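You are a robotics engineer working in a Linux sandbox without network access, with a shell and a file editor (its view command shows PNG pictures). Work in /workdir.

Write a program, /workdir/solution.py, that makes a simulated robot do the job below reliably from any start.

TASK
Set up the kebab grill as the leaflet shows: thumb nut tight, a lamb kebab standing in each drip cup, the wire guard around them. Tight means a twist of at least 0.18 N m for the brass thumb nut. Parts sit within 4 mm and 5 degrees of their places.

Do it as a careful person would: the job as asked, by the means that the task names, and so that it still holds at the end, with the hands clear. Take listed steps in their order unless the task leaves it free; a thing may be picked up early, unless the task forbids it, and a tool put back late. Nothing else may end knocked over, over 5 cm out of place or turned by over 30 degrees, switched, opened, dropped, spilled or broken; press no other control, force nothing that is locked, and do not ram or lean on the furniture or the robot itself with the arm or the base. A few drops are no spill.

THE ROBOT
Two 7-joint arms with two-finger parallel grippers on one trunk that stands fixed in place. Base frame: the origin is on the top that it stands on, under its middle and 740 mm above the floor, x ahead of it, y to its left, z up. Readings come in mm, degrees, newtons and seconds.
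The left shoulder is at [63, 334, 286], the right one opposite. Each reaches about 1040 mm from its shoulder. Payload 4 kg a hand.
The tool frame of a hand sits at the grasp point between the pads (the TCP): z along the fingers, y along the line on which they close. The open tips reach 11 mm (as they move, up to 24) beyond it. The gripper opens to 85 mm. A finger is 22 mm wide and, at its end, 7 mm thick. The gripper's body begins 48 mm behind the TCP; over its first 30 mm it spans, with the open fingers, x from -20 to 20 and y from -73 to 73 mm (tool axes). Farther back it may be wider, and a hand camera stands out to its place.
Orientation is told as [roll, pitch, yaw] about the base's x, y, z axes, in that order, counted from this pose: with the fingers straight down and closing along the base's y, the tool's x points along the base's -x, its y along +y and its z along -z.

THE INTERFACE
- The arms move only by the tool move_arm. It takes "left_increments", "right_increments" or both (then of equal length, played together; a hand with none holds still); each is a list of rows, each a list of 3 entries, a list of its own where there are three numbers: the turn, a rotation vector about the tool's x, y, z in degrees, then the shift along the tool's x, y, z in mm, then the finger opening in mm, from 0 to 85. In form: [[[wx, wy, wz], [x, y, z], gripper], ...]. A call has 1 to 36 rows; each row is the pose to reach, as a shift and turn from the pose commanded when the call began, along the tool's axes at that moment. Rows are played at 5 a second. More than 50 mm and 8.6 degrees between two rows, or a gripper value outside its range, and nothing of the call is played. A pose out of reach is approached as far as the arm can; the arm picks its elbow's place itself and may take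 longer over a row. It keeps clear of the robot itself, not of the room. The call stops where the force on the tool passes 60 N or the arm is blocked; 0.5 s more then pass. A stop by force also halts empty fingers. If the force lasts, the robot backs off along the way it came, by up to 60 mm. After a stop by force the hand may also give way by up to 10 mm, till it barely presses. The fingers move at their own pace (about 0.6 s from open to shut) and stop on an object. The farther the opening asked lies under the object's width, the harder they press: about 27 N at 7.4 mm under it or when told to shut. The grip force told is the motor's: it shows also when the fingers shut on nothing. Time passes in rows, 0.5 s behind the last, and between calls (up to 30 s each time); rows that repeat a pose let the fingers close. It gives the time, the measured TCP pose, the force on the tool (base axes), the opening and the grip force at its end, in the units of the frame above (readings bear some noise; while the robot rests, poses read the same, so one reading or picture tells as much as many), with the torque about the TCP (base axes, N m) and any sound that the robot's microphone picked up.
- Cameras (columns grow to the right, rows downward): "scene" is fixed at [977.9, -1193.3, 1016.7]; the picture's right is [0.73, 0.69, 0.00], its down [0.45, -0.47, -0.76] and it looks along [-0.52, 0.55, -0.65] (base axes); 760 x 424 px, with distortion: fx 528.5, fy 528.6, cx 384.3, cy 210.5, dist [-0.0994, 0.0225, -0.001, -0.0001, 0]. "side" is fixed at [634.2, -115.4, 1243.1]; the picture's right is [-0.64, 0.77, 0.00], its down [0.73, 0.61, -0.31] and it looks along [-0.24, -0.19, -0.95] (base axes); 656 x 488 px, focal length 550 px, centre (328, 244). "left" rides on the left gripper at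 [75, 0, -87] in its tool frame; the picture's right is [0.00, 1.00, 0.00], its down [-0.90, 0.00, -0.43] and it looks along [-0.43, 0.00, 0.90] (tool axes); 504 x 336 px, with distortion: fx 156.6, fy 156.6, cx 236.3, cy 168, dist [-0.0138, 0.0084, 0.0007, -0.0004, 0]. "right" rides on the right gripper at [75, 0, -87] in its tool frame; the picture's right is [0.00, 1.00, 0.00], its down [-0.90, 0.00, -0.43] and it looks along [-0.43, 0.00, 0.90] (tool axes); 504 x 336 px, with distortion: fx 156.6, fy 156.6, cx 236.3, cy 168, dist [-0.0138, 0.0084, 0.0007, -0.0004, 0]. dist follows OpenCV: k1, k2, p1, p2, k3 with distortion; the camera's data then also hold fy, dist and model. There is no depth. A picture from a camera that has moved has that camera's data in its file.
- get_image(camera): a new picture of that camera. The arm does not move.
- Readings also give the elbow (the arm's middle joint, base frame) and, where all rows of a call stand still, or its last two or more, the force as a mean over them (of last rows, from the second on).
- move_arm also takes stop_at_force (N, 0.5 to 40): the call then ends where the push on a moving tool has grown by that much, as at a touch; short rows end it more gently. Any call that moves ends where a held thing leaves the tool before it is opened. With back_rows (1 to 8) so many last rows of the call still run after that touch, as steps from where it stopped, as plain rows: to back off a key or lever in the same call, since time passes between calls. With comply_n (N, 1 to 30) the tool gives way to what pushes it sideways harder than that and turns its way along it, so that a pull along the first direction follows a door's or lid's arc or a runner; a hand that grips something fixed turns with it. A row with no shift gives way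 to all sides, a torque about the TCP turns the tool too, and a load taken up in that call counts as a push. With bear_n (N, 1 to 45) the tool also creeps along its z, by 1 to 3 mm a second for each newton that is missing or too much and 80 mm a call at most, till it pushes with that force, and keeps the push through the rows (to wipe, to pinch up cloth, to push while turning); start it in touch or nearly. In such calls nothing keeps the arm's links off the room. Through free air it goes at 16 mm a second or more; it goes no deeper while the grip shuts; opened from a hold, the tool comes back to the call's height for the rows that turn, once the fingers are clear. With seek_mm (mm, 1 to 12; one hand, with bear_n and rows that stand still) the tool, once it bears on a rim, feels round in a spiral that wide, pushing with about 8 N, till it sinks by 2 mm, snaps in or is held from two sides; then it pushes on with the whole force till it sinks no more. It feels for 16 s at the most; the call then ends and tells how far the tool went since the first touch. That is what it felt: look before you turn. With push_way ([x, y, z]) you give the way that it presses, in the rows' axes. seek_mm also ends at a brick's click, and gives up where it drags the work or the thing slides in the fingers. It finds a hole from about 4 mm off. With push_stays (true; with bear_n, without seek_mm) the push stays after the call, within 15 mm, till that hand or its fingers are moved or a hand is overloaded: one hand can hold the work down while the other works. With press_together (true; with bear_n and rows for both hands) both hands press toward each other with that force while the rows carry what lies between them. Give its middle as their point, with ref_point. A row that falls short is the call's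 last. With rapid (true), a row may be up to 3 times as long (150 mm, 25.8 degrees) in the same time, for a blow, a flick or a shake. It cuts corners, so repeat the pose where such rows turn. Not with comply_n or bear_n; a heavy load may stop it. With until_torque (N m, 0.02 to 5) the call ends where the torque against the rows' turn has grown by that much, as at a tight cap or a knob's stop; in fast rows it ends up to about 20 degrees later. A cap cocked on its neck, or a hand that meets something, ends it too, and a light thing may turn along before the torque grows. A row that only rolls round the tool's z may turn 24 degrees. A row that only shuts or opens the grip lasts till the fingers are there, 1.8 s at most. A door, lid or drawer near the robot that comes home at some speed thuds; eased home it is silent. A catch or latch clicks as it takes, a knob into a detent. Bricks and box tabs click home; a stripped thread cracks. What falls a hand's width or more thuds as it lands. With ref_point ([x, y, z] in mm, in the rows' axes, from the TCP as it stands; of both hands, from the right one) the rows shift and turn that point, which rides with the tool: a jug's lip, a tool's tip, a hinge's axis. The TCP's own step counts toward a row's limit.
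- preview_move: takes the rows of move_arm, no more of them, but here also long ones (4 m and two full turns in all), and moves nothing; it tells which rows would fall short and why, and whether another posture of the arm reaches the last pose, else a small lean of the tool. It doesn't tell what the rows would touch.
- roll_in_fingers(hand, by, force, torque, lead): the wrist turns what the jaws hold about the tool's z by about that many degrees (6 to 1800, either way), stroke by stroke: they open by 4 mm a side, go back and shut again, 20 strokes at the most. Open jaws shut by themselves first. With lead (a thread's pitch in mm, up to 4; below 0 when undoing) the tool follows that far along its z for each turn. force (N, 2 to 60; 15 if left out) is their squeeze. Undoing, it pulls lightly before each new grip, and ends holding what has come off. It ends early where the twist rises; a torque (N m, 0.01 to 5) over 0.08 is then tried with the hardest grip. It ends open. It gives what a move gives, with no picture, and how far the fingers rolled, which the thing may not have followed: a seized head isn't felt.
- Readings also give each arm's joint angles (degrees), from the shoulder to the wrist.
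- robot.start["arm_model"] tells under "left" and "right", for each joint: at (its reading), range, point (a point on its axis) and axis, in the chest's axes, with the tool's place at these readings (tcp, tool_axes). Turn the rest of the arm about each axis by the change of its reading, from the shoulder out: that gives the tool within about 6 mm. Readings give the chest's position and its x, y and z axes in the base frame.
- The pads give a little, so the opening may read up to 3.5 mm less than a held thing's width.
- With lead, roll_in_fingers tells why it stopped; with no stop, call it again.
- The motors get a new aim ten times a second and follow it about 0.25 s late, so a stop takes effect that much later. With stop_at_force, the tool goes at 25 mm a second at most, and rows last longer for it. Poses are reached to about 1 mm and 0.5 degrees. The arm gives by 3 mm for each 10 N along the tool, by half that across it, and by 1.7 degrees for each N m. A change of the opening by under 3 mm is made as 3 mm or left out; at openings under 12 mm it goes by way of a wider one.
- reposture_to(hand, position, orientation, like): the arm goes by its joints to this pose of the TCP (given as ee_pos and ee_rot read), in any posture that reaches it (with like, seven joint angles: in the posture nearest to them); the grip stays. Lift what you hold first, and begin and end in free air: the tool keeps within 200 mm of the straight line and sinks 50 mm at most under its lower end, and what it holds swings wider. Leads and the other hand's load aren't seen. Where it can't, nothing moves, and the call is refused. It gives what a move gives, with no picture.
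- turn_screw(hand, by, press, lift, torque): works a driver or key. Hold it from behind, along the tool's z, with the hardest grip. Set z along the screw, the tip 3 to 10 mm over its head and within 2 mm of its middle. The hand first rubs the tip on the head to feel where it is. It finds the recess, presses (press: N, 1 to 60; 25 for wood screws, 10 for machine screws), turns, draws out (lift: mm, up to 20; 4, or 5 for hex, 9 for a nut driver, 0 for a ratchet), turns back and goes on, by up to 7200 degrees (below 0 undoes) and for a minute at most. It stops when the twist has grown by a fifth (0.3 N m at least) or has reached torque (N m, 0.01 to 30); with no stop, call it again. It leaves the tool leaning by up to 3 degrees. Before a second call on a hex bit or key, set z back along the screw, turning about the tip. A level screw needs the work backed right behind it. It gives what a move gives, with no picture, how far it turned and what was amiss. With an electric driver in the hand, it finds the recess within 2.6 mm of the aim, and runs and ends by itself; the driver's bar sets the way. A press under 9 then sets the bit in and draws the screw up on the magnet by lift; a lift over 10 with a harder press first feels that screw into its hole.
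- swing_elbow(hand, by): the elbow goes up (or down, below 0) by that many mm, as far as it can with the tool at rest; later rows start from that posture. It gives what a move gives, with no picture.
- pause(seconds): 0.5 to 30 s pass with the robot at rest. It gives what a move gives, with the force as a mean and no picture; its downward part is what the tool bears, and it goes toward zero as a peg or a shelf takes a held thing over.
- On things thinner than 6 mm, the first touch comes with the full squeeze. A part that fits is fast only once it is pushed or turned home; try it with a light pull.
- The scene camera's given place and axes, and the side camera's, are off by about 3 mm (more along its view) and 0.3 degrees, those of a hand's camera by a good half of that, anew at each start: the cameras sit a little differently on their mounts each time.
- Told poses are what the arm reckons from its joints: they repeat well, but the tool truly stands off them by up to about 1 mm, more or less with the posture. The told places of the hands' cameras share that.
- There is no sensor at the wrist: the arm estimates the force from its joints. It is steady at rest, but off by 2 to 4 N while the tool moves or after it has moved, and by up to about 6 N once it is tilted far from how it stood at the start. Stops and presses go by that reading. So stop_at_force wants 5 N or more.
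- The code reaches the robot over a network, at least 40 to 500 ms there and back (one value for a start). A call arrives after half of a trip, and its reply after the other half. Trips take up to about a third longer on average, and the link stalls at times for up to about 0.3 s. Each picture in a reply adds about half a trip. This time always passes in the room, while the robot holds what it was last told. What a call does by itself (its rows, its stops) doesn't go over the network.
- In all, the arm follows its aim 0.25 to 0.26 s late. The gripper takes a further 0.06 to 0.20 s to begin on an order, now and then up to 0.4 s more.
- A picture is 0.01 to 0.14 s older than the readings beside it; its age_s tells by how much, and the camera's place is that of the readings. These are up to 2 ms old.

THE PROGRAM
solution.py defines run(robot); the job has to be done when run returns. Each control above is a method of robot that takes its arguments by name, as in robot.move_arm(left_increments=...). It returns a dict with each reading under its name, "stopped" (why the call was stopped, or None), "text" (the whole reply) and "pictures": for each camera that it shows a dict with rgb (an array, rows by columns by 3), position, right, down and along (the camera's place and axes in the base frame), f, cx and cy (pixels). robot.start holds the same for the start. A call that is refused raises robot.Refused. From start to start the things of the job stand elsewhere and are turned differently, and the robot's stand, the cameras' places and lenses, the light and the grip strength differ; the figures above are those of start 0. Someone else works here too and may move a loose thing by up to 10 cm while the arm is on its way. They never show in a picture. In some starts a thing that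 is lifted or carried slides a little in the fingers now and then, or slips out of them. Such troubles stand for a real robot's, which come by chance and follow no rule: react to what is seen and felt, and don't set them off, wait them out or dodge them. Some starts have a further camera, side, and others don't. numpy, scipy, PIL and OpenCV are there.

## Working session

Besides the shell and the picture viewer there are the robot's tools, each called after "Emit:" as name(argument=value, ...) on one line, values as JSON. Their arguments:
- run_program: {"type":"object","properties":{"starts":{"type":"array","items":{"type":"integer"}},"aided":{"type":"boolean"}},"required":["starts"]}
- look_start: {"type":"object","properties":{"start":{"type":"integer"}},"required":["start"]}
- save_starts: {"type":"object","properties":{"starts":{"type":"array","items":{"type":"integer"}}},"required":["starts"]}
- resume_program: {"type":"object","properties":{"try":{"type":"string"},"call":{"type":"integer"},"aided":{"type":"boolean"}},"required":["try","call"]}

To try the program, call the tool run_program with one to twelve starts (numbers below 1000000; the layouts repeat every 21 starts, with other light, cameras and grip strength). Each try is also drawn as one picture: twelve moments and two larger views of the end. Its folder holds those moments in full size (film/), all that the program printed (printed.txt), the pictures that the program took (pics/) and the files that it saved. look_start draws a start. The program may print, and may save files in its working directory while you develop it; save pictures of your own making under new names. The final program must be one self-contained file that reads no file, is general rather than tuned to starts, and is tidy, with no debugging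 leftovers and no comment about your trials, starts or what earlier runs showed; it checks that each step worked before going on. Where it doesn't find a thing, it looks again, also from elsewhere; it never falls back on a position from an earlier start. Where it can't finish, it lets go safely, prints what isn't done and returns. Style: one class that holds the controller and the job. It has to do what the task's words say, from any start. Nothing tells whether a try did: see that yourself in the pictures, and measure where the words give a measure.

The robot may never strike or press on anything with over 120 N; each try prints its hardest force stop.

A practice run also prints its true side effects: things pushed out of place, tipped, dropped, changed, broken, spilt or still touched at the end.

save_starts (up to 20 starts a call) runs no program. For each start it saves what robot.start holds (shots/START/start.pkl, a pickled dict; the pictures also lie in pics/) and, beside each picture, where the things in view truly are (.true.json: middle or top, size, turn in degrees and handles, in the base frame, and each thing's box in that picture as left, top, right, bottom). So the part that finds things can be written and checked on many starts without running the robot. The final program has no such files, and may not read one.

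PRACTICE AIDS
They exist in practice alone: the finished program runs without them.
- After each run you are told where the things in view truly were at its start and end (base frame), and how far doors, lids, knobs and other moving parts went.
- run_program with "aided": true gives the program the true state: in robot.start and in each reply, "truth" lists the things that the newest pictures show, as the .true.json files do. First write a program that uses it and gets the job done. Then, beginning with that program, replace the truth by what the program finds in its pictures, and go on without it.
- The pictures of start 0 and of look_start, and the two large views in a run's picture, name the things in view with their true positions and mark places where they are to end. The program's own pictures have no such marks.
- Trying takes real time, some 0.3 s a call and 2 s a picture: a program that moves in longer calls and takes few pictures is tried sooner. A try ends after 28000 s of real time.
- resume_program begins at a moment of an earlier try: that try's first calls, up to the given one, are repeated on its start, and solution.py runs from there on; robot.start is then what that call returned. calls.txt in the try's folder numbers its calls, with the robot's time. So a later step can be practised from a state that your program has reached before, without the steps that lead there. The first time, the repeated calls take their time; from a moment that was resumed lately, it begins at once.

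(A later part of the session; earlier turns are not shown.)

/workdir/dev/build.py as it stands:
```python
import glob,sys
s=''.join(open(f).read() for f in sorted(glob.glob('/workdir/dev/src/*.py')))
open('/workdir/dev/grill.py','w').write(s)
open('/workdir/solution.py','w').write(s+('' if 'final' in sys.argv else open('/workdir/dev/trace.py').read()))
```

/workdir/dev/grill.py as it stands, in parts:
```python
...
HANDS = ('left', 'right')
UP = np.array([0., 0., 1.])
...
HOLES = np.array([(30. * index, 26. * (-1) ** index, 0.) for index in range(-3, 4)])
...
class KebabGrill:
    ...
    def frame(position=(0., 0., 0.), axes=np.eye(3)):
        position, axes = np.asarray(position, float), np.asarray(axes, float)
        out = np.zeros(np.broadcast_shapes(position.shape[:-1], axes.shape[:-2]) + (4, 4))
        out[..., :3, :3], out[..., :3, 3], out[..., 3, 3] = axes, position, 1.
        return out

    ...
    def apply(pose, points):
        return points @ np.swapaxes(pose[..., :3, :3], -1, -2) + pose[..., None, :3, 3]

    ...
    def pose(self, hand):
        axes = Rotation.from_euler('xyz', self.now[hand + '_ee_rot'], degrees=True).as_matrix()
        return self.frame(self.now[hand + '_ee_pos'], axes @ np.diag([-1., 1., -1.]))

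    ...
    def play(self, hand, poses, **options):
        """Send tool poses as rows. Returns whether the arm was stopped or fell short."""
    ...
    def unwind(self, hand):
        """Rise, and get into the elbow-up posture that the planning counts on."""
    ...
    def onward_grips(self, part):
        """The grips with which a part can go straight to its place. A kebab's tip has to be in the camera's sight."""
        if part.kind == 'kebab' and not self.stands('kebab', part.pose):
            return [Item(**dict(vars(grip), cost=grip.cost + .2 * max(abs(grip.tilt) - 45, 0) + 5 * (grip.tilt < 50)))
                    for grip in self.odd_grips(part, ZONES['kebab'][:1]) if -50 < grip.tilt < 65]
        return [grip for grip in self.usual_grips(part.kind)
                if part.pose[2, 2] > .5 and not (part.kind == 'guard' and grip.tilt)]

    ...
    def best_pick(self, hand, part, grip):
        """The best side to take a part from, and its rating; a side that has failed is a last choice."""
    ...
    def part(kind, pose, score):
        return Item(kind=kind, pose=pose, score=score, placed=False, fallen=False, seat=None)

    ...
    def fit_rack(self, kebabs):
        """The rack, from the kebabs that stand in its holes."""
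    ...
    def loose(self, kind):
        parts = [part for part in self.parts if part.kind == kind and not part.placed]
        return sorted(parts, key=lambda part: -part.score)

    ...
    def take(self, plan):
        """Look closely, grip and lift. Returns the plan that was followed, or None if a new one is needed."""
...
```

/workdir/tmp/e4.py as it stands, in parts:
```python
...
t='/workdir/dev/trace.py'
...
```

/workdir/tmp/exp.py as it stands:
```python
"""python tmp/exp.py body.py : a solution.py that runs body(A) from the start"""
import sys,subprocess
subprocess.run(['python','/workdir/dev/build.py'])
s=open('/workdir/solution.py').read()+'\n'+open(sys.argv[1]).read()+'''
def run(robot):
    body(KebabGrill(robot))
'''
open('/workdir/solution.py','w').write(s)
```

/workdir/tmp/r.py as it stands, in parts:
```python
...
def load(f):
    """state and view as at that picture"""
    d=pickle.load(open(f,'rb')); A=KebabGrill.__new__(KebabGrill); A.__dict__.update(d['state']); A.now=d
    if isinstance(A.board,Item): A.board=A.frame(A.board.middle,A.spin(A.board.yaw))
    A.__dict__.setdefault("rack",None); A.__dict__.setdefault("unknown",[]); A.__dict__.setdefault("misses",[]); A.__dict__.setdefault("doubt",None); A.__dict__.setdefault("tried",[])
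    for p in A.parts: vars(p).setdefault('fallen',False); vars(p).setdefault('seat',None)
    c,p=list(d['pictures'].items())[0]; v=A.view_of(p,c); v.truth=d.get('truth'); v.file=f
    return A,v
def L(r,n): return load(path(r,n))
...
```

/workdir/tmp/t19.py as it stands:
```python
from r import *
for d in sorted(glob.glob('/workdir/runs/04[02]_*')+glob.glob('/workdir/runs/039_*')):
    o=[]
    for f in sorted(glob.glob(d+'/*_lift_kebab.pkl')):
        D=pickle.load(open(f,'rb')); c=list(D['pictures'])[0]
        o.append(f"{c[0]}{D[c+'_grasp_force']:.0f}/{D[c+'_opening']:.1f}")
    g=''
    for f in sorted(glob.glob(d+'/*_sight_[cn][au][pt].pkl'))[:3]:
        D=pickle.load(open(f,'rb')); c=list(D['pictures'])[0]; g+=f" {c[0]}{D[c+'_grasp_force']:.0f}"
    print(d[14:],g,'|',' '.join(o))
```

```bash
cd /workdir; sed -i "s#04\[02\]_\*')+glob.glob('/workdir/runs/039_\*')#044_*')#" tmp/t19.py; (cd tmp; python t19.py); for d in runs/044_*; do echo "== $d"; grep -E '!!|-- |RELAY|ODD|END' $d/log.txt | grep -v 'no way' | cut -c1-190; done
```

```text
044_start107  r43 r43 r43 | r20/12.4 l22/12.8 r21/12.4 l14/11.5 r21/13.2 l23/13.2 r18/11.5
044_start110  l44 r44 r44 | l0/12.5 l21/13.2 l22/13.2 l21/13.2 l21/13.2 l21/13.2 l21/12.9 l17/11.9
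044_start117  l22 l23 l23 | l23/13.1 l22/13.1 l23/13.1 l23/12.8 l23/13.1 l23/13.1 l23/13.1
044_start118  r39 r40 r40 | r21/13.1 r22/13.1 r18/12.8 r21/13.1 r22/13.1 r20/13.1 r22/12.8
044_start119  r25 r25 r24 | r25/13.3 l25/13.3 r24/12.9 l25/12.9 r24/13.3 l25/12.9 r25/12.9
044_start120  r41 r42 r42 | r0/12.0 r12/23.2 r18/12.8 r20/13.1 r20/13.1 r20/13.1 r21/13.1 r17/13.1 r20/12.8
044_start121  l24 l24 l24 | l24/13.3 l23/12.7 l24/13.3 l24/13.3 l23/13.3 l24/12.7 l24/13.3
044_start122  r40 r40 r41 | r16/13.1 r15/13.1 r14/13.1 l17/13.1 r15/13.1 r14/13.1 r15/13.1
044_start123  r39 r39 r39 | l16/12.8 r14/12.8 l19/13.3 r19/13.3 l18/13.3 l19/13.3 l18/13.3
044_start124  r30 r30 r29 | r30/12.7 l30/12.7 r18/12.7 l15/13.2 r30/12.7 l30/12.7 r18/12.5
044_start48  r42 r42 r42 | r21/13.2 l23/13.2 r23/13.2 l23/13.2 r23/13.2 l22/13.2 r23/12.7
044_start60  r25 r25 r25 | r14/13.3 l15/13.3 r15/13.3 l16/13.3 r15/13.3 l16/13.3 r15/13.3
== runs/044_start107
[172|21] == choose tube[ 245.9 -904.4   22.7]/89 RELAY tube[ 130. -510.    0.]/0 right score 11.0 lean 17>75 ODD w46
[206|22] -- set_down 32 tube[ 129.2 -510.3    1. ]/0
[304|25] lower height 3.9 op 27.5 F [-0.1, 0.8, 1.2] stop stopped in row 8 (right hand !! HIGH
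[756|42] lower height 7.1 op 12.4 F [1.7, 2.2, 2.5] stop stopped in row 7 (right hand) !! HIGH
[1231|97] -- search [ 244.6 -292.9    0. ] 124 fallen [] missing []
[1290|100] END ring:0 tube:0 cap:0 nut:0 cup:0 kebab:0 guard:0
== runs/044_start110
[660|39] !! take raised RuntimeError('the cup slipped out')
[662|39] -- unload 55 cup[ 280.4 -397.3   20.1]/0
[711|63] -- search [ 280.4 -397.3   37.1] 65 fallen ['cup[  60.8 -700.9   26. ]/102'] missing []
[711|72] == choose cup[  60.8 -700.9   26. ]/102 RELAY cup[ 251.3 -404.    17.8]/35 right score 7.0 lean 29>55 ODD w46
[729|72] !! examine raised RuntimeError('the cup is not where it was seen')
[815|101] -- search [  61.2 -685.4   22.6] 83 fallen [] missing ['cup']
[832|112] -- search [245.   -1.4   0. ] 87 fallen [] missing ['cup']
[1077|145] -- search [ 275.5 -300.     0. ] 113 fallen ['cup[ 369.  -401.9   39.7]/135'] missing []
[1077|155] == choose cup[ 369.  -401.9   39.7]/135 RELAY cup[ 309.7 -289.4   18.6]/35 left score 5.8 lean 38>63 ODD w46
[1125|155] -- set_down 115 cup[ 311.5 -288.8   18.5]/35
[1183|173] -- search [ 303.1 -293.6   32.4] 123 fallen ['cup[ 317.2 -283.9   12.1]/2'] missing []
[1257|179] hold 131 foot moved [0. 0. 0.] turned [0. 0. 0.] -5 score 0 !! WEAK
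[1268|181] hold 132 foot moved [0. 0. 0.] turned [0. 0. 0.] 2 score 2 !! WEAK
[1271|182] hold 133 foot moved [0. 0. 0.] turned [0. 0. 0.] -5 score -0 !! WEAK
[1284|183] hold 134 foot moved [0. 0. 0.] turned [0. 0. 0.] 1 score 1 !! WEAK
[1293|184] lean 2.3 score 1.6 !! WEAK
[1301|185] lean 3.0 score 1.0 !! WEAK
[1301|185] seated 138 kebab[232.8 -63.8  50.5]/0 [ 0.9  2.7 -7.5] [-9.] !! NOT SEATED
[1301|185] !! bring raised RuntimeError('the kebab does not sit as it should')
[1356|196] -- search [233.1 -64.1 140.5] 148 fallen [] missing ['kebab']
[1730|254] -- search [ 276.2 -299.1    0. ] 207 fallen [] missing ['kebab']
[1763|256] -- search [277.9 300.1   0. ] 213 fallen [] missing []
[1780|256] !! take raised RuntimeError('the kebab slipped out')
[1782|256] -- unload 215 kebab[303.9 229.9  45. ]/1
[1798|259] -- search [303.3 230.5 135. ] 222 fallen [] missing []
[1862|267] -- search [245.7   0.1   0. ] 237 fallen [] missing []
[1873|268] !! examine raised RuntimeError('the guard is not where it was seen')
[1880|270] -- search [254.4 488.6  74. ] 243 fallen [] missing []
[1930|272] END ring:0 tube:0 cap:0 nut:0 cup:0 kebab:0 guard:0
== runs/044_start117
[135|18] == choose tube[241.6  -8.1  22.5]/89 RELAY tube[140. 130.   0.]/0 right score 9.7 lean 13>83 ODD w46
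[171|19] -- set_down 28 tube[138.  130.9   3.1]/1
[699|26] lower height 7.5 op 13.7 F [-0.9, -1.1, 1.8] stop stopped in row 7 (left hand !! HIGH
[1277|81] -- search [245.8 600.3   0. ] 120 fallen [] missing []
[1336|84] END ring:0 tube:0 cap:0 nut:0 cup:0 kebab:0 guard:0
== runs/044_start118
[509|25] !! examine raised RuntimeError('the cup is not where it was seen')
[539|40] -- search [ 327.5 -780.    17. ] 50 fallen ['cup[ 281.8 -870.6    1.9]/2'] missing []
[574|41] lower height 5.7 op 12.0 F [-0.6, -0.5, 2.4] stop stopped in row 7 (right han !! HIGH
[1230|107] -- search [ 346.  -298.5    0. ] 131 fallen [] missing []
[1292|110] END ring:0 tube:0 cap:0 nut:0 cup:0 kebab:0 guard:0
== runs/044_start119
[168|19] == choose tube[ 422.2 -860.4   21.8]/89 RELAY tube[ 340. -770.    0.]/0 right score 13.4 lean 21>68 ODD w46
[203|19] -- set_down 32 tube[ 338.4 -770.7    1.8]/0
[314|23] lower height 3.0 op 30.0 F [0.8, 2.0, 2.3] stop stopped in row 9 (right hand) !! HIGH
[1320|102] -- search [ 295.1 -248.2    0. ] 126 fallen [] missing []
[1377|105] END ring:0 tube:0 cap:0 nut:0 cup:0 kebab:0 guard:0
== runs/044_start120
[20|1] track 2 [ 346.2 -296.8    0. ] -0.1 went 7.0 !! MOVED
[279|19] lower height 3.1 op 30.1 F [-0.5, 1.0, 0.7] stop stopped in row 7 (right hand !! HIGH
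[835|40] hold 72 foot moved [0. 0. 0.] turned [0. 0. 0.] -4 score 0 !! WEAK
[840|42] hold 73 foot moved [0. 0. 0.] turned [0. 0. 0.] -5 score 0 !! WEAK
[855|43] hold 74 foot moved [0. 0. 0.] turned [0. 0. 0.] -5 score 0 !! WEAK
[858|44] hold 75 foot moved [0. 0. 0.] turned [0. 0. 0.] -5 score 1 !! WEAK
[871|46] hold 76 foot moved [0. 0. 0.] turned [0. 0. 0.] -5 score 1 !! WEAK
[881|47] lean 1.6 score 1.7 !! WEAK
[891|47] lean 5.0 score 0.8 !! WEAK
[891|47] seated 80 kebab[ 280.  -331.1   50.3]/0 [-2.7 -0.1 -7.7] [2.] !! NOT SEATED
[891|47] !! bring raised RuntimeError('the kebab does not sit as it should')
[933|56] -- search [ 280.1 -331.1  140.3] 87 fallen ['kebab[ 307.7 -109.2   63.7]/109'] missing []
[933|68] == choose kebab[ 307.7 -109.2   63.7]/109 RELAY kebab[ 340.  -480.    27.9]/90 right score -4.1 lean 41>18 ODD w27
[984|69] hold 90 foot moved [0. 0. 0.] turned [0. 0. 0.] 48 score 0 !! WEAK
[1004|69] -- set_down 90 kebab[ 340.4 -479.8   27.3]/90
[1050|84] -- search [ 340.6 -569.8   27.2] 98 fallen ['kebab[ 336.9 -480.3   22.8]/90'] missing []
[1050|84] == choose kebab[ 336.9 -480.3   22.8]/90 seat 4 right score 2.1 lean 53>38 ODD w12
[1072|86] hold 101 foot moved [0. 0. 0.] turned [0. 0. 0.] 37 score 8 !! WEAK
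[1081|87] hold 102 foot moved [0. 0. 0.] turned [0. 0. 0.] 21 score 8 !! WEAK
[1095|89] hold 103 foot moved [0. 0. 0.] turned [0. 0. 0.] 22 score 8 !! WEAK
[1451|133] -- search [ 344.9 -300.1    0. ] 151 fallen [] missing []
[1520|140] END ring:0 tube:0 cap:0 nut:0 cup:0 kebab:0 guard:0
== runs/044_start121
[168|25] == choose cap[157.  351.4   5.9]/17 RELAY cap[138.1 832.3   6.7]/25 left score 6.1 lean 37>28 ODD w50
[209|26] -- set_down 32 cap[139.2 832.1   5.3]/25
[247|41] -- search [141.1 829.9  11.7] 40 fallen ['cap[138.4 832.5  -0.2]/2'] missing []
[1186|105] -- search [243.6 601.8   0. ] 134 fallen [] missing []
[1186|105] == choose guard[ 245.8 1099.5    0.8]/0 RELAY guard[240. 980.   0.]/0 left score 13.3 lean 18>18 
[1212|107] -- set_down 137 guard[238.9 977.1   3. ]/1
[1262|111] END ring:0 tube:0 cap:0 nut:0 cup:0 kebab:0 guard:0
== runs/044_start122
[723|60] lower height 6.0 op 14.1 F [-1.4, 3.0, 1.3] stop stopped in row 8 (right hand !! HIGH
[1227|115] -- search [ 244.4 -308.4    0. ] 128 fallen [] missing []
[1291|119] END ring:0 tube:0 cap:0 nut:0 cup:0 kebab:0 guard:0
== runs/044_start123
[144|14] !! take raised RuntimeError('the fingers did not get hold of the ring')
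[210|31] -- search [ 224.5 -496.6   18.5] 36 fallen ['ring[ 207.1 -440.2    9.5]/0'] missing []
[268|35] == choose tube[   1.2 -657.    22.5]/90 RELAY tube[ 106.1 -560.     0. ]/0 right score 11.9 lean 18>75 ODD w46
[311|36] -- set_down 42 tube[ 106.3 -559.4    0.1]/0
[949|59] lower height 5.9 op 12.4 F [-1.1, 1.8, -2.6] stop stopped in row 9 (right han !! HIGH
[1508|111] -- search [ 244.6 -238.7    0. ] 134 fallen [] missing []
[1573|114] END ring:0 tube:0 cap:0 nut:0 cup:0 kebab:0 guard:0
== runs/044_start124
[1153|90] -- search [ 245.6 -247.9    0. ] 122 fallen [] missing []
[1219|94] END ring:0 tube:0 cap:0 nut:0 cup:0 kebab:0 guard:0
== runs/044_start48
[178|26] == choose tube[   2.  -634.4   23.7]/91 RELAY tube[ 106.7 -620.     0. ]/0 right score 11.6 lean 20>75 ODD w46
[212|26] -- set_down 32 tube[ 105.9 -620.8    0.4]/0
[821|45] lower height 5.5 op 13.7 F [-0.1, 2.9, 1.9] stop stopped in row 10 (left hand !! HIGH
[1244|95] -- search [ 246.3 -300.4    0. ] 124 fallen [] missing []
[1268|96] !! examine raised RuntimeError('the guard is not where it was seen')
[1287|99] -- search [282.2 156.2  74. ] 130 fallen [] missing []
[1352|102] END ring:0 tube:0 cap:0 nut:0 cup:0 kebab:0 guard:0
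== runs/044_start60
[10|1] track 2 [ 307.6 -249.8    0. ] -2.8 went 65.1 !! MOVED
[159|17] == choose tube[   0.9 -657.3   20.7]/89 RELAY tube[ 105.8 -560.     0. ]/0 right score 12.0 lean 17>75 ODD w46
[194|18] -- set_down 33 tube[ 104.  -560.     0.2]/1
[559|23] !! follow raised RuntimeError('the right hand was stopped on its way (stopped in row 5 (right hand): the held thing left the tool; the commanded pose is now the measured one)')
[562|23] -- unload 46 cup[ 329.6 -597.6   20.1]/0
[596|36] -- search [ 329.7 -597.4   37.1] 53 fallen ['cup[ 281.9 -663.3   15.4]/24'] missing []
[640|39] lower height 5.4 op 14.0 F [1.7, -1.9, 0.8] stop stopped in row 8 (right hand !! HIGH
[1409|115] -- search [ 310.3 -249.4    0. ] 135 fallen [] missing []
[1476|118] END ring:0 tube:0 cap:0 nut:0 cup:0 kebab:0 guard:0
```

```bash
cd /workdir && cat runs/044_start107/printed.txt | tail; ls runs/044_start107 | grep -v pkl; grep -n "choose kebab" -A14 runs/044_start107/log.txt | cut -c1-200
```

```text
calls.txt
film
film.png
log.txt
pics
printed.txt
solution.py
120:[831|46] == choose kebab[ 208.9 -135.5   10. ]/0 seat 4 right score 15.9 lean 15>15 
121-[835|46] examine [72] kebab[ 208.9 -135.2   10. ]/0 moved [0.  0.3 0. ] [63.]
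122-[836|46] examine [72, 73] kebab[ 209.2 -135.1   10. ]/0 moved [0.2 0.1 0. ] [63. 73.]
123-[847|47] hold 74 foot moved [-2.8 -0.4  0.5] turned [ 0.1 -0.6 -0. ] 17 score 31 
124-[847|47] hole 74 [-4.5  3.5 10. ]
125-[847|47] take ok op 12.4 F [0.1, 1.3, -2.3] stop 
126-[852|49] hold 75 foot moved [0.2 0.5 0.2] turned [-0.2  0.2  0.1] 12 score 33 
127-[852|49] track 75 [ 243.4 -292.7    0. ] -0.5 went 0.8 
128-[865|49] lower height -0.1 op 12.4 F [-1.6, 1.9, 0.9] stop stopped in row 6 (right hand 
129-[865|50] hold 76 foot moved [-1.1  0.2  0.6] turned [-0.1 -0.4  0. ] 12 score 23 
130-[872|51] track 77 [ 243.4 -292.3    0. ] -0.6 went 0.5 
131-[874|51] lean 3.2 score 15.2 
132-[874|51] seated 78 kebab[ 181.8 -320.    58. ]/3 [0. 0. 0.] [66.] 
133:[874|51] == choose kebab[298.9 -75.9  10. ]/0 seat 3 left score 15.4 lean 15>15 
134-[886|52] examine [79] kebab[299.3 -75.6  10. ]/0 moved [0.4 0.3 0. ] [55.]
135-[887|52] examine [79, 80] kebab[299.4 -75.8  10. ]/0 moved [ 0.1 -0.2  0. ] [55. 58.]
136-[898|53] hold 81 foot moved [-4.8  0.3  1.6] turned [-0.1 -1.8  0. ] 19 score 21 
137-[898|53] hole 81 [-4.  -3.5 10. ]
138-[898|53] take ok op 12.8 F [1.5, 0.0, -2.4] stop 
139-[903|55] hold 82 foot moved [-0.   0.3  0.3] turned [-0.1  0.   0. ] 13 score 23 
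140-[903|55] track 82 [ 244.2 -292.5    0. ] -0.6 went 0.9 
141-[916|55] lower height -0.7 op 12.8 F [1.3, 0.4, -0.1] stop stopped in row 8 (left hand) 
142-[916|56] hold 83 foot moved [-0.4 -0.1  0.1] turned [ 0.  -0.1 -0. ] 14 score 23 
143-[921|57] track 84 [ 244.3 -292.7    0. ] -0.8 went 0.5 
144-[926|57] lean 1.2 score 10.3 
145-[926|57] seated 85 kebab[ 182.4 -262.8   58. ]/1 [0. 0. 0.] [41.] 
146-[926|60] wander None
147:[926|61] == choose kebab[236.6 -76.   10. ]/0 seat 5 right score 16.0 lean 15>15 
148-[941|62] examine [86] kebab[236.7 -75.5  10. ]/0 moved [0.1 0.4 0. ] [56.]
149-[942|62] examine [86, 87] kebab[236.5 -75.5  10. ]/0 moved [-0.2  0.   0. ] [55. 46.]
150-[955|63] hold 88 foot moved [-4.7 -0.9  1.2] turned [ 0.3 -1.4 -0.1] 12 score 29 
151-[955|63] hole 88 [-1. -5. 10.]
152-[955|63] take ok op 12.4 F [0.1, 0.1, -1.9] stop 
153-[964|65] hold 89 foot moved [ 0.9 -0.1 -0. ] turned [0.  0.4 0. ] 14 score 34 
154-[964|65] track 89 [ 243.7 -292.3    0. ] -0.7 went 0.8 
155-[976|65] lower height -0.2 op 12.4 F [-1.5, 0.9, 0.8] stop stopped in row 7 (right hand 
156-[976|66] hold 90 foot moved [-0.5  0.8  0.3] turned [-0.3 -0.1  0.1] 12 score 35 
157-[982|66] track 91 [ 243.7 -292.4    0. ] -0.5 went 0.3 
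158-[985|67] lean 3.3 score 13.6 
159-[985|67] seated 92 kebab[ 228.  -359.4   58. ]/3 [0. 0. 0.] [72.] 
160:[985|68] == choose kebab[358.1 -83.9  10. ]/0 seat 2 left score 15.2 lean 15>15 
161-[995|68] examine [93] kebab[358.8 -84.6  10. ]/0 moved [ 0.7 -0.7  0. ] [53.]
162-[997|68] examine [93, 94] kebab[358.9 -85.   10. ]/0 moved [ 0.1 -0.3  0. ] [52. 67.]
163-[1010|70] hold 95 foot moved [-6.3  0.7  1.3] turned [-0.2 -1.7  0. ] 4 score 23 
164-[1010|70] hole 95 [-3.5  6.5 10. ]
165-[1010|70] take ok op 11.5 F [2.9, -0.4, -2.7] stop 
166-[1019|73] hold 96 foot moved [0.  0.8 0.2] turned [-0.3  0.1  0.1] 11 score 22 
167-[1019|73] track 96 [ 244.2 -292.5    0. ] -0.5 went 0.5 
168-[1031|73] lower height -0.2 op 11.5 F [2.2, 0.6, 1.1] stop stopped in row 9 (left hand): 
169-[1031|74] hold 97 foot moved [ 0.5 -0.2  0.3] turned [ 0.   0.3 -0. ] 13 score 21 
170-[1036|74] track 98 [ 244.4 -292.5    0. ] -0.9 went 0.6 
171-[1040|75] lean 2.6 score 9.2 
172-[1040|75] seated 99 kebab[ 230.6 -226.4   58. ]/3 [0. 0. 0.] [34.] 
173-[1040|76] wander 3
174:[1040|76] == choose kebab[ 321.5 -132.7   10. ]/0 seat 6 right score 16.2 lean 15>15 
175-[1050|76] examine [100] kebab[ 321.4 -135.    10. ]/0 moved [-0.  -2.4  0. ] [60.]
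176-[1051|76] examine [100, 101] kebab[ 321.2 -135.5   10. ]/0 moved [-0.3 -0.4  0. ] [59. 61.]
177-[1064|77] hold 102 foot moved [ 3.2 -0.6 -1.5] turned [ 0.2  1.3 -0. ] 20 score 37 
178-[1064|77] hole 102 [ 3.5  4.  10. ]
179-[1064|77] take ok op 13.2 F [0.2, 0.4, -1.3] stop 
180-[1068|78] hold 103 foot moved [ 0.8 -0.2 -0.3] turned [ 0.1  0.4 -0. ] 19 score 39 
181-[1068|78] track 103 [ 243.4 -292.9    0. ] -0.4 went 1.5 
182-[1081|79] lower height 0.5 op 13.2 F [-0.8, -0.3, 0.1] stop stopped in row 6 (right han 
183-[1081|80] hold 104 foot moved [-1.5  0.3  0.5] turned [-0.1 -0.6  0. ] 16 score 40 
184-[1087|80] track 105 [ 243.4 -293.1    0. ] -0.4 went 0.3 
185-[1091|81] lean 2.0 score 14.0 
186-[1091|81] seated 106 kebab[ 285.6 -347.6   58. ]/2 [0. 0. 0.] [77.] 
187:[1091|81] == choose kebab[ 380.2 -127.7   10. ]/0 seat 1 left score 15.2 lean 15>15 
188-[1103|81] examine [107] kebab[ 380.7 -127.1   10. ]/0 moved [0.5 0.6 0. ] [58.]
189-[1111|81] examine [107, 108] kebab[ 380.5 -127.4   10. ]/0 moved [-0.2 -0.3  0. ] [58. 51.]
190-[1123|82] hold 109 foot moved [ 2.9  1.  -0.6] turned [-0.2  0.8  0.1] 11 score 23 
191-[1123|82] hole 109 [ 4.  -0.5 10. ]
192-[1123|82] take ok op 13.2 F [2.8, -1.3, -1.5] stop 
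193-[1126|84] hold 110 foot moved [0.4 0.3 0. ] turned [-0.1  0.2  0. ] 3 score 27 
194-[1126|84] track 110 [ 244.2 -292.4    0. ] -0.8 went 1.4 
195-[1140|84] lower height -0.3 op 13.2 F [2.1, 0.4, 0.0] stop stopped in row 8 (left hand): 
196-[1140|86] hold 111 foot moved [ 0.7 -0.6 -0.2] turned [ 0.2  0.2 -0.1] 9 score 28 
197-[1146|86] track 112 [ 245.1 -292.1    0. ] -0.8 went 0.9 
198-[1150|87] lean 3.2 score 10.8 
199-[1150|87] seated 113 kebab[ 288.9 -238.7   58. ]/3 [0. 0. 0.] [51.] 
200-[1150|89] wander 7
201:[1150|89] == choose kebab[ 260.9 -128.1   10. ]/0 seat 0 right score 16.0 lean 15>15 
202-[1163|89] examine [114] kebab[ 259.3 -125.2   10. ]/0 moved [-1.6  2.9  0. ] [68.]
203-[1165|89] examine [114, 115] kebab[ 259.6 -125.3   10. ]/0 moved [ 0.2 -0.1  0. ] [67. 70.]
204-[1178|91] hold 116 foot moved [ 3.2  0.5 -1.1] turned [-0.2  1.8  0.1] 17 score 32 
205-[1178|91] hole 116 [ 4.5 -3.5 10. ]
206-[1178|91] take ok op 11.5 F [-0.2, 1.0, -2.2] stop 
207-[1185|93] hold 117 foot moved [0.4 0.6 0.5] turned [-0.1  0.1  0. ] 9 score 34 
208-[1185|93] track 117 [ 243.8 -292.8    0. ] -0.7 went 1.5 
209-[1198|93] lower height -0.6 op 11.5 F [-1.0, 0.1, 0.8] stop stopped in row 6 (right hand 
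210-[1198|94] hold 118 foot moved [-1.  -0.3  0.7] turned [ 0.1 -0.3 -0. ] 12 score 36 
211-[1204|95] track 119 [ 244.6 -292.9    0. ] -1.0 went 1.1 
212-[1208|95] lean 2.4 score 14.1 
213-[1208|95] seated 120 kebab[ 312.8 -294.6   58. ]/2 [0. 0. 0.] [48.] 
214-[1231|96] track 121 [ 243.6 -292.6    0. ] -0.6 went 1.4 
215-[1231|97] -- search [ 244.6 -292.9    0. ] 124 fallen [] missing []
```

```bash
cd /workdir && sed -n 1,5p runs/044_start107/calls.txt; awk '$0 ~ /./' runs/044_start107/calls.txt | sed -n 470,500p | cut -c1-260; cd tmp; python - <<'E'
from r import *
for d in ['044_start107','044_start110','042_start107']:
    for f in sorted(glob.glob(f'/workdir/runs/{d}/*_kebab.pkl')):
        D=pickle.load(open(f,'rb')); c=list(D['pictures'])[0]
        if 'take' in f or 'seated' in f: continue
        A,v=load(f); p=A.load[c]
        print(d,f.split('/')[-1][:9],c[0],'%.0f/%.1f'%(D[c+'_grasp_force'],D[c+'_opening']), p and (p.grip.tilt, A.apply(p.hold,np.array([[0,0,165.]]))[0]))
A,v=L('044_start107',95); print(A.now['text']); print([t for t in v.truth if 'kebab' in t['name']][:7])
E
```

```text
1 0.8 s move_arm
2 1.7 s move_arm
3 5.2 s move_arm
4 7.8 s move_arm
5 10.9 s move_arm
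470 976.2 s get_image
471 978.9 s move_arm
472 980.1 s move_arm
473 981.5 s move_arm
474 981.6 s get_image
475 985.3 s move_arm
476 985.4 s get_image
477 989.7 s move_arm
478 992.5 s move_arm
479 995.3 s move_arm
480 995.3 s get_image
481 996.6 s move_arm
482 996.6 s get_image
483 998.8 s move_arm
484 999.6 s move_arm
485 1000.3 s move_arm
486 1001.1 s move_arm
487 1003.0 s move_arm
488 1004.8 s move_arm
489 1006.9 s move_arm
490 1008.1 s move_arm
491 1009.6 s move_arm
492 1009.7 s get_image
493 1015.8 s move_arm
494 1018.7 s move_arm
495 1018.8 s get_image
496 1021.1 s move_arm
497 1021.8 s move_arm
498 1023.0 s move_arm
499 1023.7 s move_arm
500 1028.3 s move_arm
044_start107 074_lift_ r 20/12.4 (15, array([-0.4, -0. ,  9.8]))
044_start107 075_sight r 20/12.4 (15, array([-1.4, -0.2,  9.9]))
044_start107 076_spear r 20/12.4 (15, array([-1.9, -0.3, 10.2]))
044_start107 081_lift_ l 22/12.8 (15, array([-0.5, -0. ,  9.2]))
044_start107 082_sight l 22/12.8 (15, array([-0.2, -0. ,  9.5]))
044_start107 083_spear l 22/12.8 (15, array([-0.3,  0. ,  9.8]))
044_start107 088_lift_ r 21/12.4 (15, array([-0.4,  0. ,  9.6]))
044_start107 089_sight r 21/12.4 (15, array([-1. , -0.1,  9.8]))
044_start107 090_spear r 21/12.4 (15, array([-1.3, -0.2, 10.1]))
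044_start107 095_lift_ l 14/11.5 (15, array([-0.1,  0. ,  9.7]))
044_start107 096_sight l 14/11.5 (15, array([-1.5,  0.2,  9.9]))
044_start107 097_spear l 14/11.5 (15, array([-1.7,  0.1, 10.1]))
044_start107 102_lift_ r 21/13.2 (15, array([0.4, 0. , 9.4]))
044_start107 103_sight r 21/13.2 (15, array([-0.1, -0.1,  9. ]))
044_start107 104_spear r 21/13.2 (15, array([-0.3, -0.2,  9. ]))
044_start107 109_lift_ l 23/13.2 (15, array([-0.7, -0. ,  9.7]))
044_start107 110_sight l 23/13.2 (15, array([0. , 0.4, 9.7]))
044_start107 111_spear l 22/13.2 (15, array([-0. ,  0.5,  9.9]))
044_start107 116_lift_ r 18/11.5 (15, array([-0.2, -0. , 10. ]))
044_start107 117_sight r 18/11.5 (15, array([-2. , -0.2, 10.3]))
044_start107 118_spear r 18/11.5 (15, array([-1.9,  0.1, 11. ]))
044_start110 130_lift_ l 0/12.5 (15, array([-0.7, -0. , 10. ]))
044_start110 131_sight l 0/12.5 (15, array([ 2.7,  0.4, 23. ]))
044_start110 132_spear l 0/12.5 (15, array([ 2.7,  0.4, 23. ]))
044_start110 133_sight l 0/12.5 (15, array([ 2.7,  0.4, 23. ]))
044_start110 134_spear l 0/12.5 (15, array([ 2.7,  0.4, 23. ]))
044_start110 151_lift_ l 21/13.2 (15, array([0., 0., 9.]))
044_start110 152_sight l 21/13.2 (15, array([0. , 0.3, 9.2]))
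044_start110 153_spear l 22/13.2 (15, array([ 0.6,  0.2, 10.5]))
044_start110 158_lift_ l 22/13.2 (15, array([-0.1, -0. ,  9.3]))
044_start110 159_sight l 22/13.2 (15, array([-0.4, -0. ,  9.3]))
044_start110 160_spear l 22/13.2 (15, array([-0.4,  0.1,  9.3]))
044_start110 165_lift_ l 21/13.2 (15, array([-0.5,  0. ,  8.8]))
044_start110 166_sight l 21/13.2 (15, array([-0.9, -0.3,  8.5]))
044_start110 167_spear l 21/13.2 (15, array([-1. ,  0. ,  8.5]))
044_start110 172_lift_ l 21/13.2 (15, array([-0.4, -0. ,  9.4]))
044_start110 173_sight l 22/13.2 (15, array([-0.8,  0.6,  9.3]))
044_start110 174_spear l 21/13.2 (15, array([-0.8,  0.7,  9.5]))
044_start110 179_lift_ l 21/13.2 (15, array([-0. , -0. ,  9.2]))
044_start110 180_sight l 21/13.2 (15, array([-0.2,  0.2,  9.2]))
044_start110 181_spear l 21/13.2 (15, array([-0.3,  0.5,  9.4]))
044_start110 186_lift_ l 21/12.9 (15, array([-0.1,  0. ,  9.8]))
044_start110 187_sight l 22/12.9 (15, array([0.1, 0.3, 9.9]))
044_start110 188_spear l 21/12.9 (15, array([-0.1,  0.2, 10. ]))
044_start110 225_lift_ l 17/11.9 (15, array([-0.2, -0. ,  9.1]))
044_start110 226_sight l 17/11.9 (15, array([-2.1, -0.1,  9.5]))
044_start110 227_spear l 18/11.9 (15, array([-2.2,  0. , 10.2]))
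042_start107 074_lift_ r 26/12.0 (15, array([-0.4, -0. ,  8.7]))
042_start107 075_sight r 26/12.0 (15, array([-1.1, -0.1,  9.2]))
042_start107 076_spear r 26/12.0 (15, array([-1.5, -0.3,  9.8]))
042_start107 081_lift_ l 26/12.0 (15, array([-1.1, -0. ,  9.7]))
042_start107 082_sight l 26/12.0 (15, array([-1.6, -0.2, 10. ]))
042_start107 083_spear l 25/12.0 (15, array([-1.7, -0. , 10.3]))
042_start107 088_lift_ r 24/12.0 (15, array([-0.7,  0. , 10.1]))
042_start107 089_sight r 24/12.0 (15, array([-1.7, -0.5, 10.4]))
042_start107 090_spear r 24/12.0 (15, array([-2. , -0.5, 10.7]))
042_start107 095_lift_ l 23/11.1 (15, array([-0.1, -0. ,  9.4]))
042_start107 096_sight l 24/11.1 (15, array([-1.4, -0. ,  9.9]))
042_start107 097_spear l 24/11.1 (15, array([-1.8,  0. , 10.4]))
042_start107 102_lift_ r 27/12.4 (15, array([ 0.3,  0. , 10.3]))
042_start107 103_sight r 26/12.4 (15, array([-0.8, -0.2, 10.5]))
042_start107 104_spear r 27/12.4 (15, array([-1.4, -0.3, 11. ]))
042_start107 109_lift_ l 25/11.1 (15, array([-0.7, -0. ,  9.6]))
042_start107 110_sight l 25/11.1 (15, array([-0.6, -0.2,  9.9]))
042_start107 111_spear l 25/11.1 (15, array([-1.2,  0.2, 10.4]))
042_start107 116_lift_ r 25/11.5 (15, array([0.6, 0. , 9.7]))
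042_start107 117_sight r 24/11.5 (15, array([-1.7, -0.3, 10.3]))
042_start107 118_spear r 24/11.5 (15, array([-2. , -0.6, 10.7]))
taken
[{'name': 'lamb kebab', 'centre': [383.0, -129.0, 100.0], 'size': [27.0, 27.0, 180.0], 'yaw': 90.0, 'tilt': 2, 'foot_top_z': [9.0, 191.0]}, {'name': 'lamb kebab', 'centre': [323.0, -133.0, 100.0], 'size': [27.0, 27.0, 180.0], 'yaw': 140.0, 'tilt': 2, 'foot_top_z': [10.0, 190.0]}, {'name': 'lamb kebab', 'centre': [263.0, -129.0, 100.0], 'size': [27.0, 27.0, 180.0], 'yaw': -170.0, 'tilt': 2, 'foot_top_z': [9.0, 191.0]}, {'name': 'lamb kebab', 'centre': [177.0, -321.0, 148.0], 'size': [27.0, 27.0, 180.0], 'yaw': -141.0, 'tilt': 4, 'foot_top_z': [57.0, 239.0]}, {'name': 'lamb kebab', 'centre': [357.0, -81.0, 175.0], 'size': [27.0, 27.0, 180.0], 'yaw': -70.0, 'tilt': 2, 'foot_top_z': [85.0, 266.0]}, {'name': 'lamb kebab', 'centre': [184.0, -262.0, 148.0], 'size': [27.0, 27.0, 180.0], 'yaw': 0.0, 'tilt': 1, 'foot_top_z': [58.0, 238.0]}]
```

```bash
cd /workdir && cat > tmp/b6.py <<'E'
SEQ=[((10.5,),3,19.),((9.8,),3,19.),((9.,),3,19.),((9.8,),1,19.),((12.2,),3,19.),((9.8,),3,16.),((7.,),3,19.)]
REPS=9
def body(A):
    T=A.robot.start['truth']
    A.unknown=[(0.,0.,3000.,-1.,195.)]
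    for h in HANDS: A.unwind(h)
    A.unknown=[]
    A.grill=np.array([t['centre'] for t in T if 'base' in t['name']][0])*[1,1,0]
    A.area=(A.grill[0]-150,A.grill[1]-560,A.grill[1]+560)
    A.rack=A.fit_rack([A.part('kebab',A.frame(np.array(t['centre'])*[1,1,0]),1) for t in T if 'kebab' in t['name']])
    A.parts=[A.part('kebab',A.frame(p+10*UP),1) for p in A.apply(A.rack,HOLES)]
    K=type(A); state={}
    def order(s,hand,o,rows):
        s.opening[hand]=o; t=s.now['time']; s.play(hand,np.array([s.aim[hand]]*rows)); return s.now['time']-t
    def squeeze(s,hand,part,grip):
        out=[]; steps,rows,back=state['steps']
        for rep in range(REPS):
            order(s,hand,back,3 if rep==0 else 1); line=f"{s.now[hand+'_opening']:.0f}>"
            for o in steps:
                dt=order(s,hand,o,rows)
                line+=f"{s.now[hand+'_grasp_force']:.0f}/{s.now[hand+'_opening']:.1f}({dt:.1f})"
            out.append(line)
        print(part.pose[:2,3].round(),hand[0],state['steps'],' '.join(out))
        return False
    K.squeeze=squeeze
    ks=sorted(A.loose('kebab'),key=lambda p:(p.pose[1,3]>A.rack[1,3],-p.pose[0,3]))
    for g,steps in zip(ks,SEQ):
        state['steps']=steps
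        grips=A.onward_grips(g)[:1]
        (sc,pick),h,grip=max([(A.best_pick(h,g,grip),h,grip) for h in HANDS for grip in grips],key=lambda c:c[0][0]+3*(c[1]==A.busy))
        plan=Item(score=sc,part=g,hand=h,grip=grip,goal=None,pick=pick,put=pick,grips=grips)
        K.plan=lambda s,part,*a,**k: Item(**dict(vars(plan),pick=s.best_pick(h,g,grip)[1]))
        try: A.take(plan)
        except RuntimeError as e:
            if 'did not get' not in str(e): print(e)
E
python tmp/exp.py tmp/b6.py && python -c "import solution"
```

```text
(no output)
```

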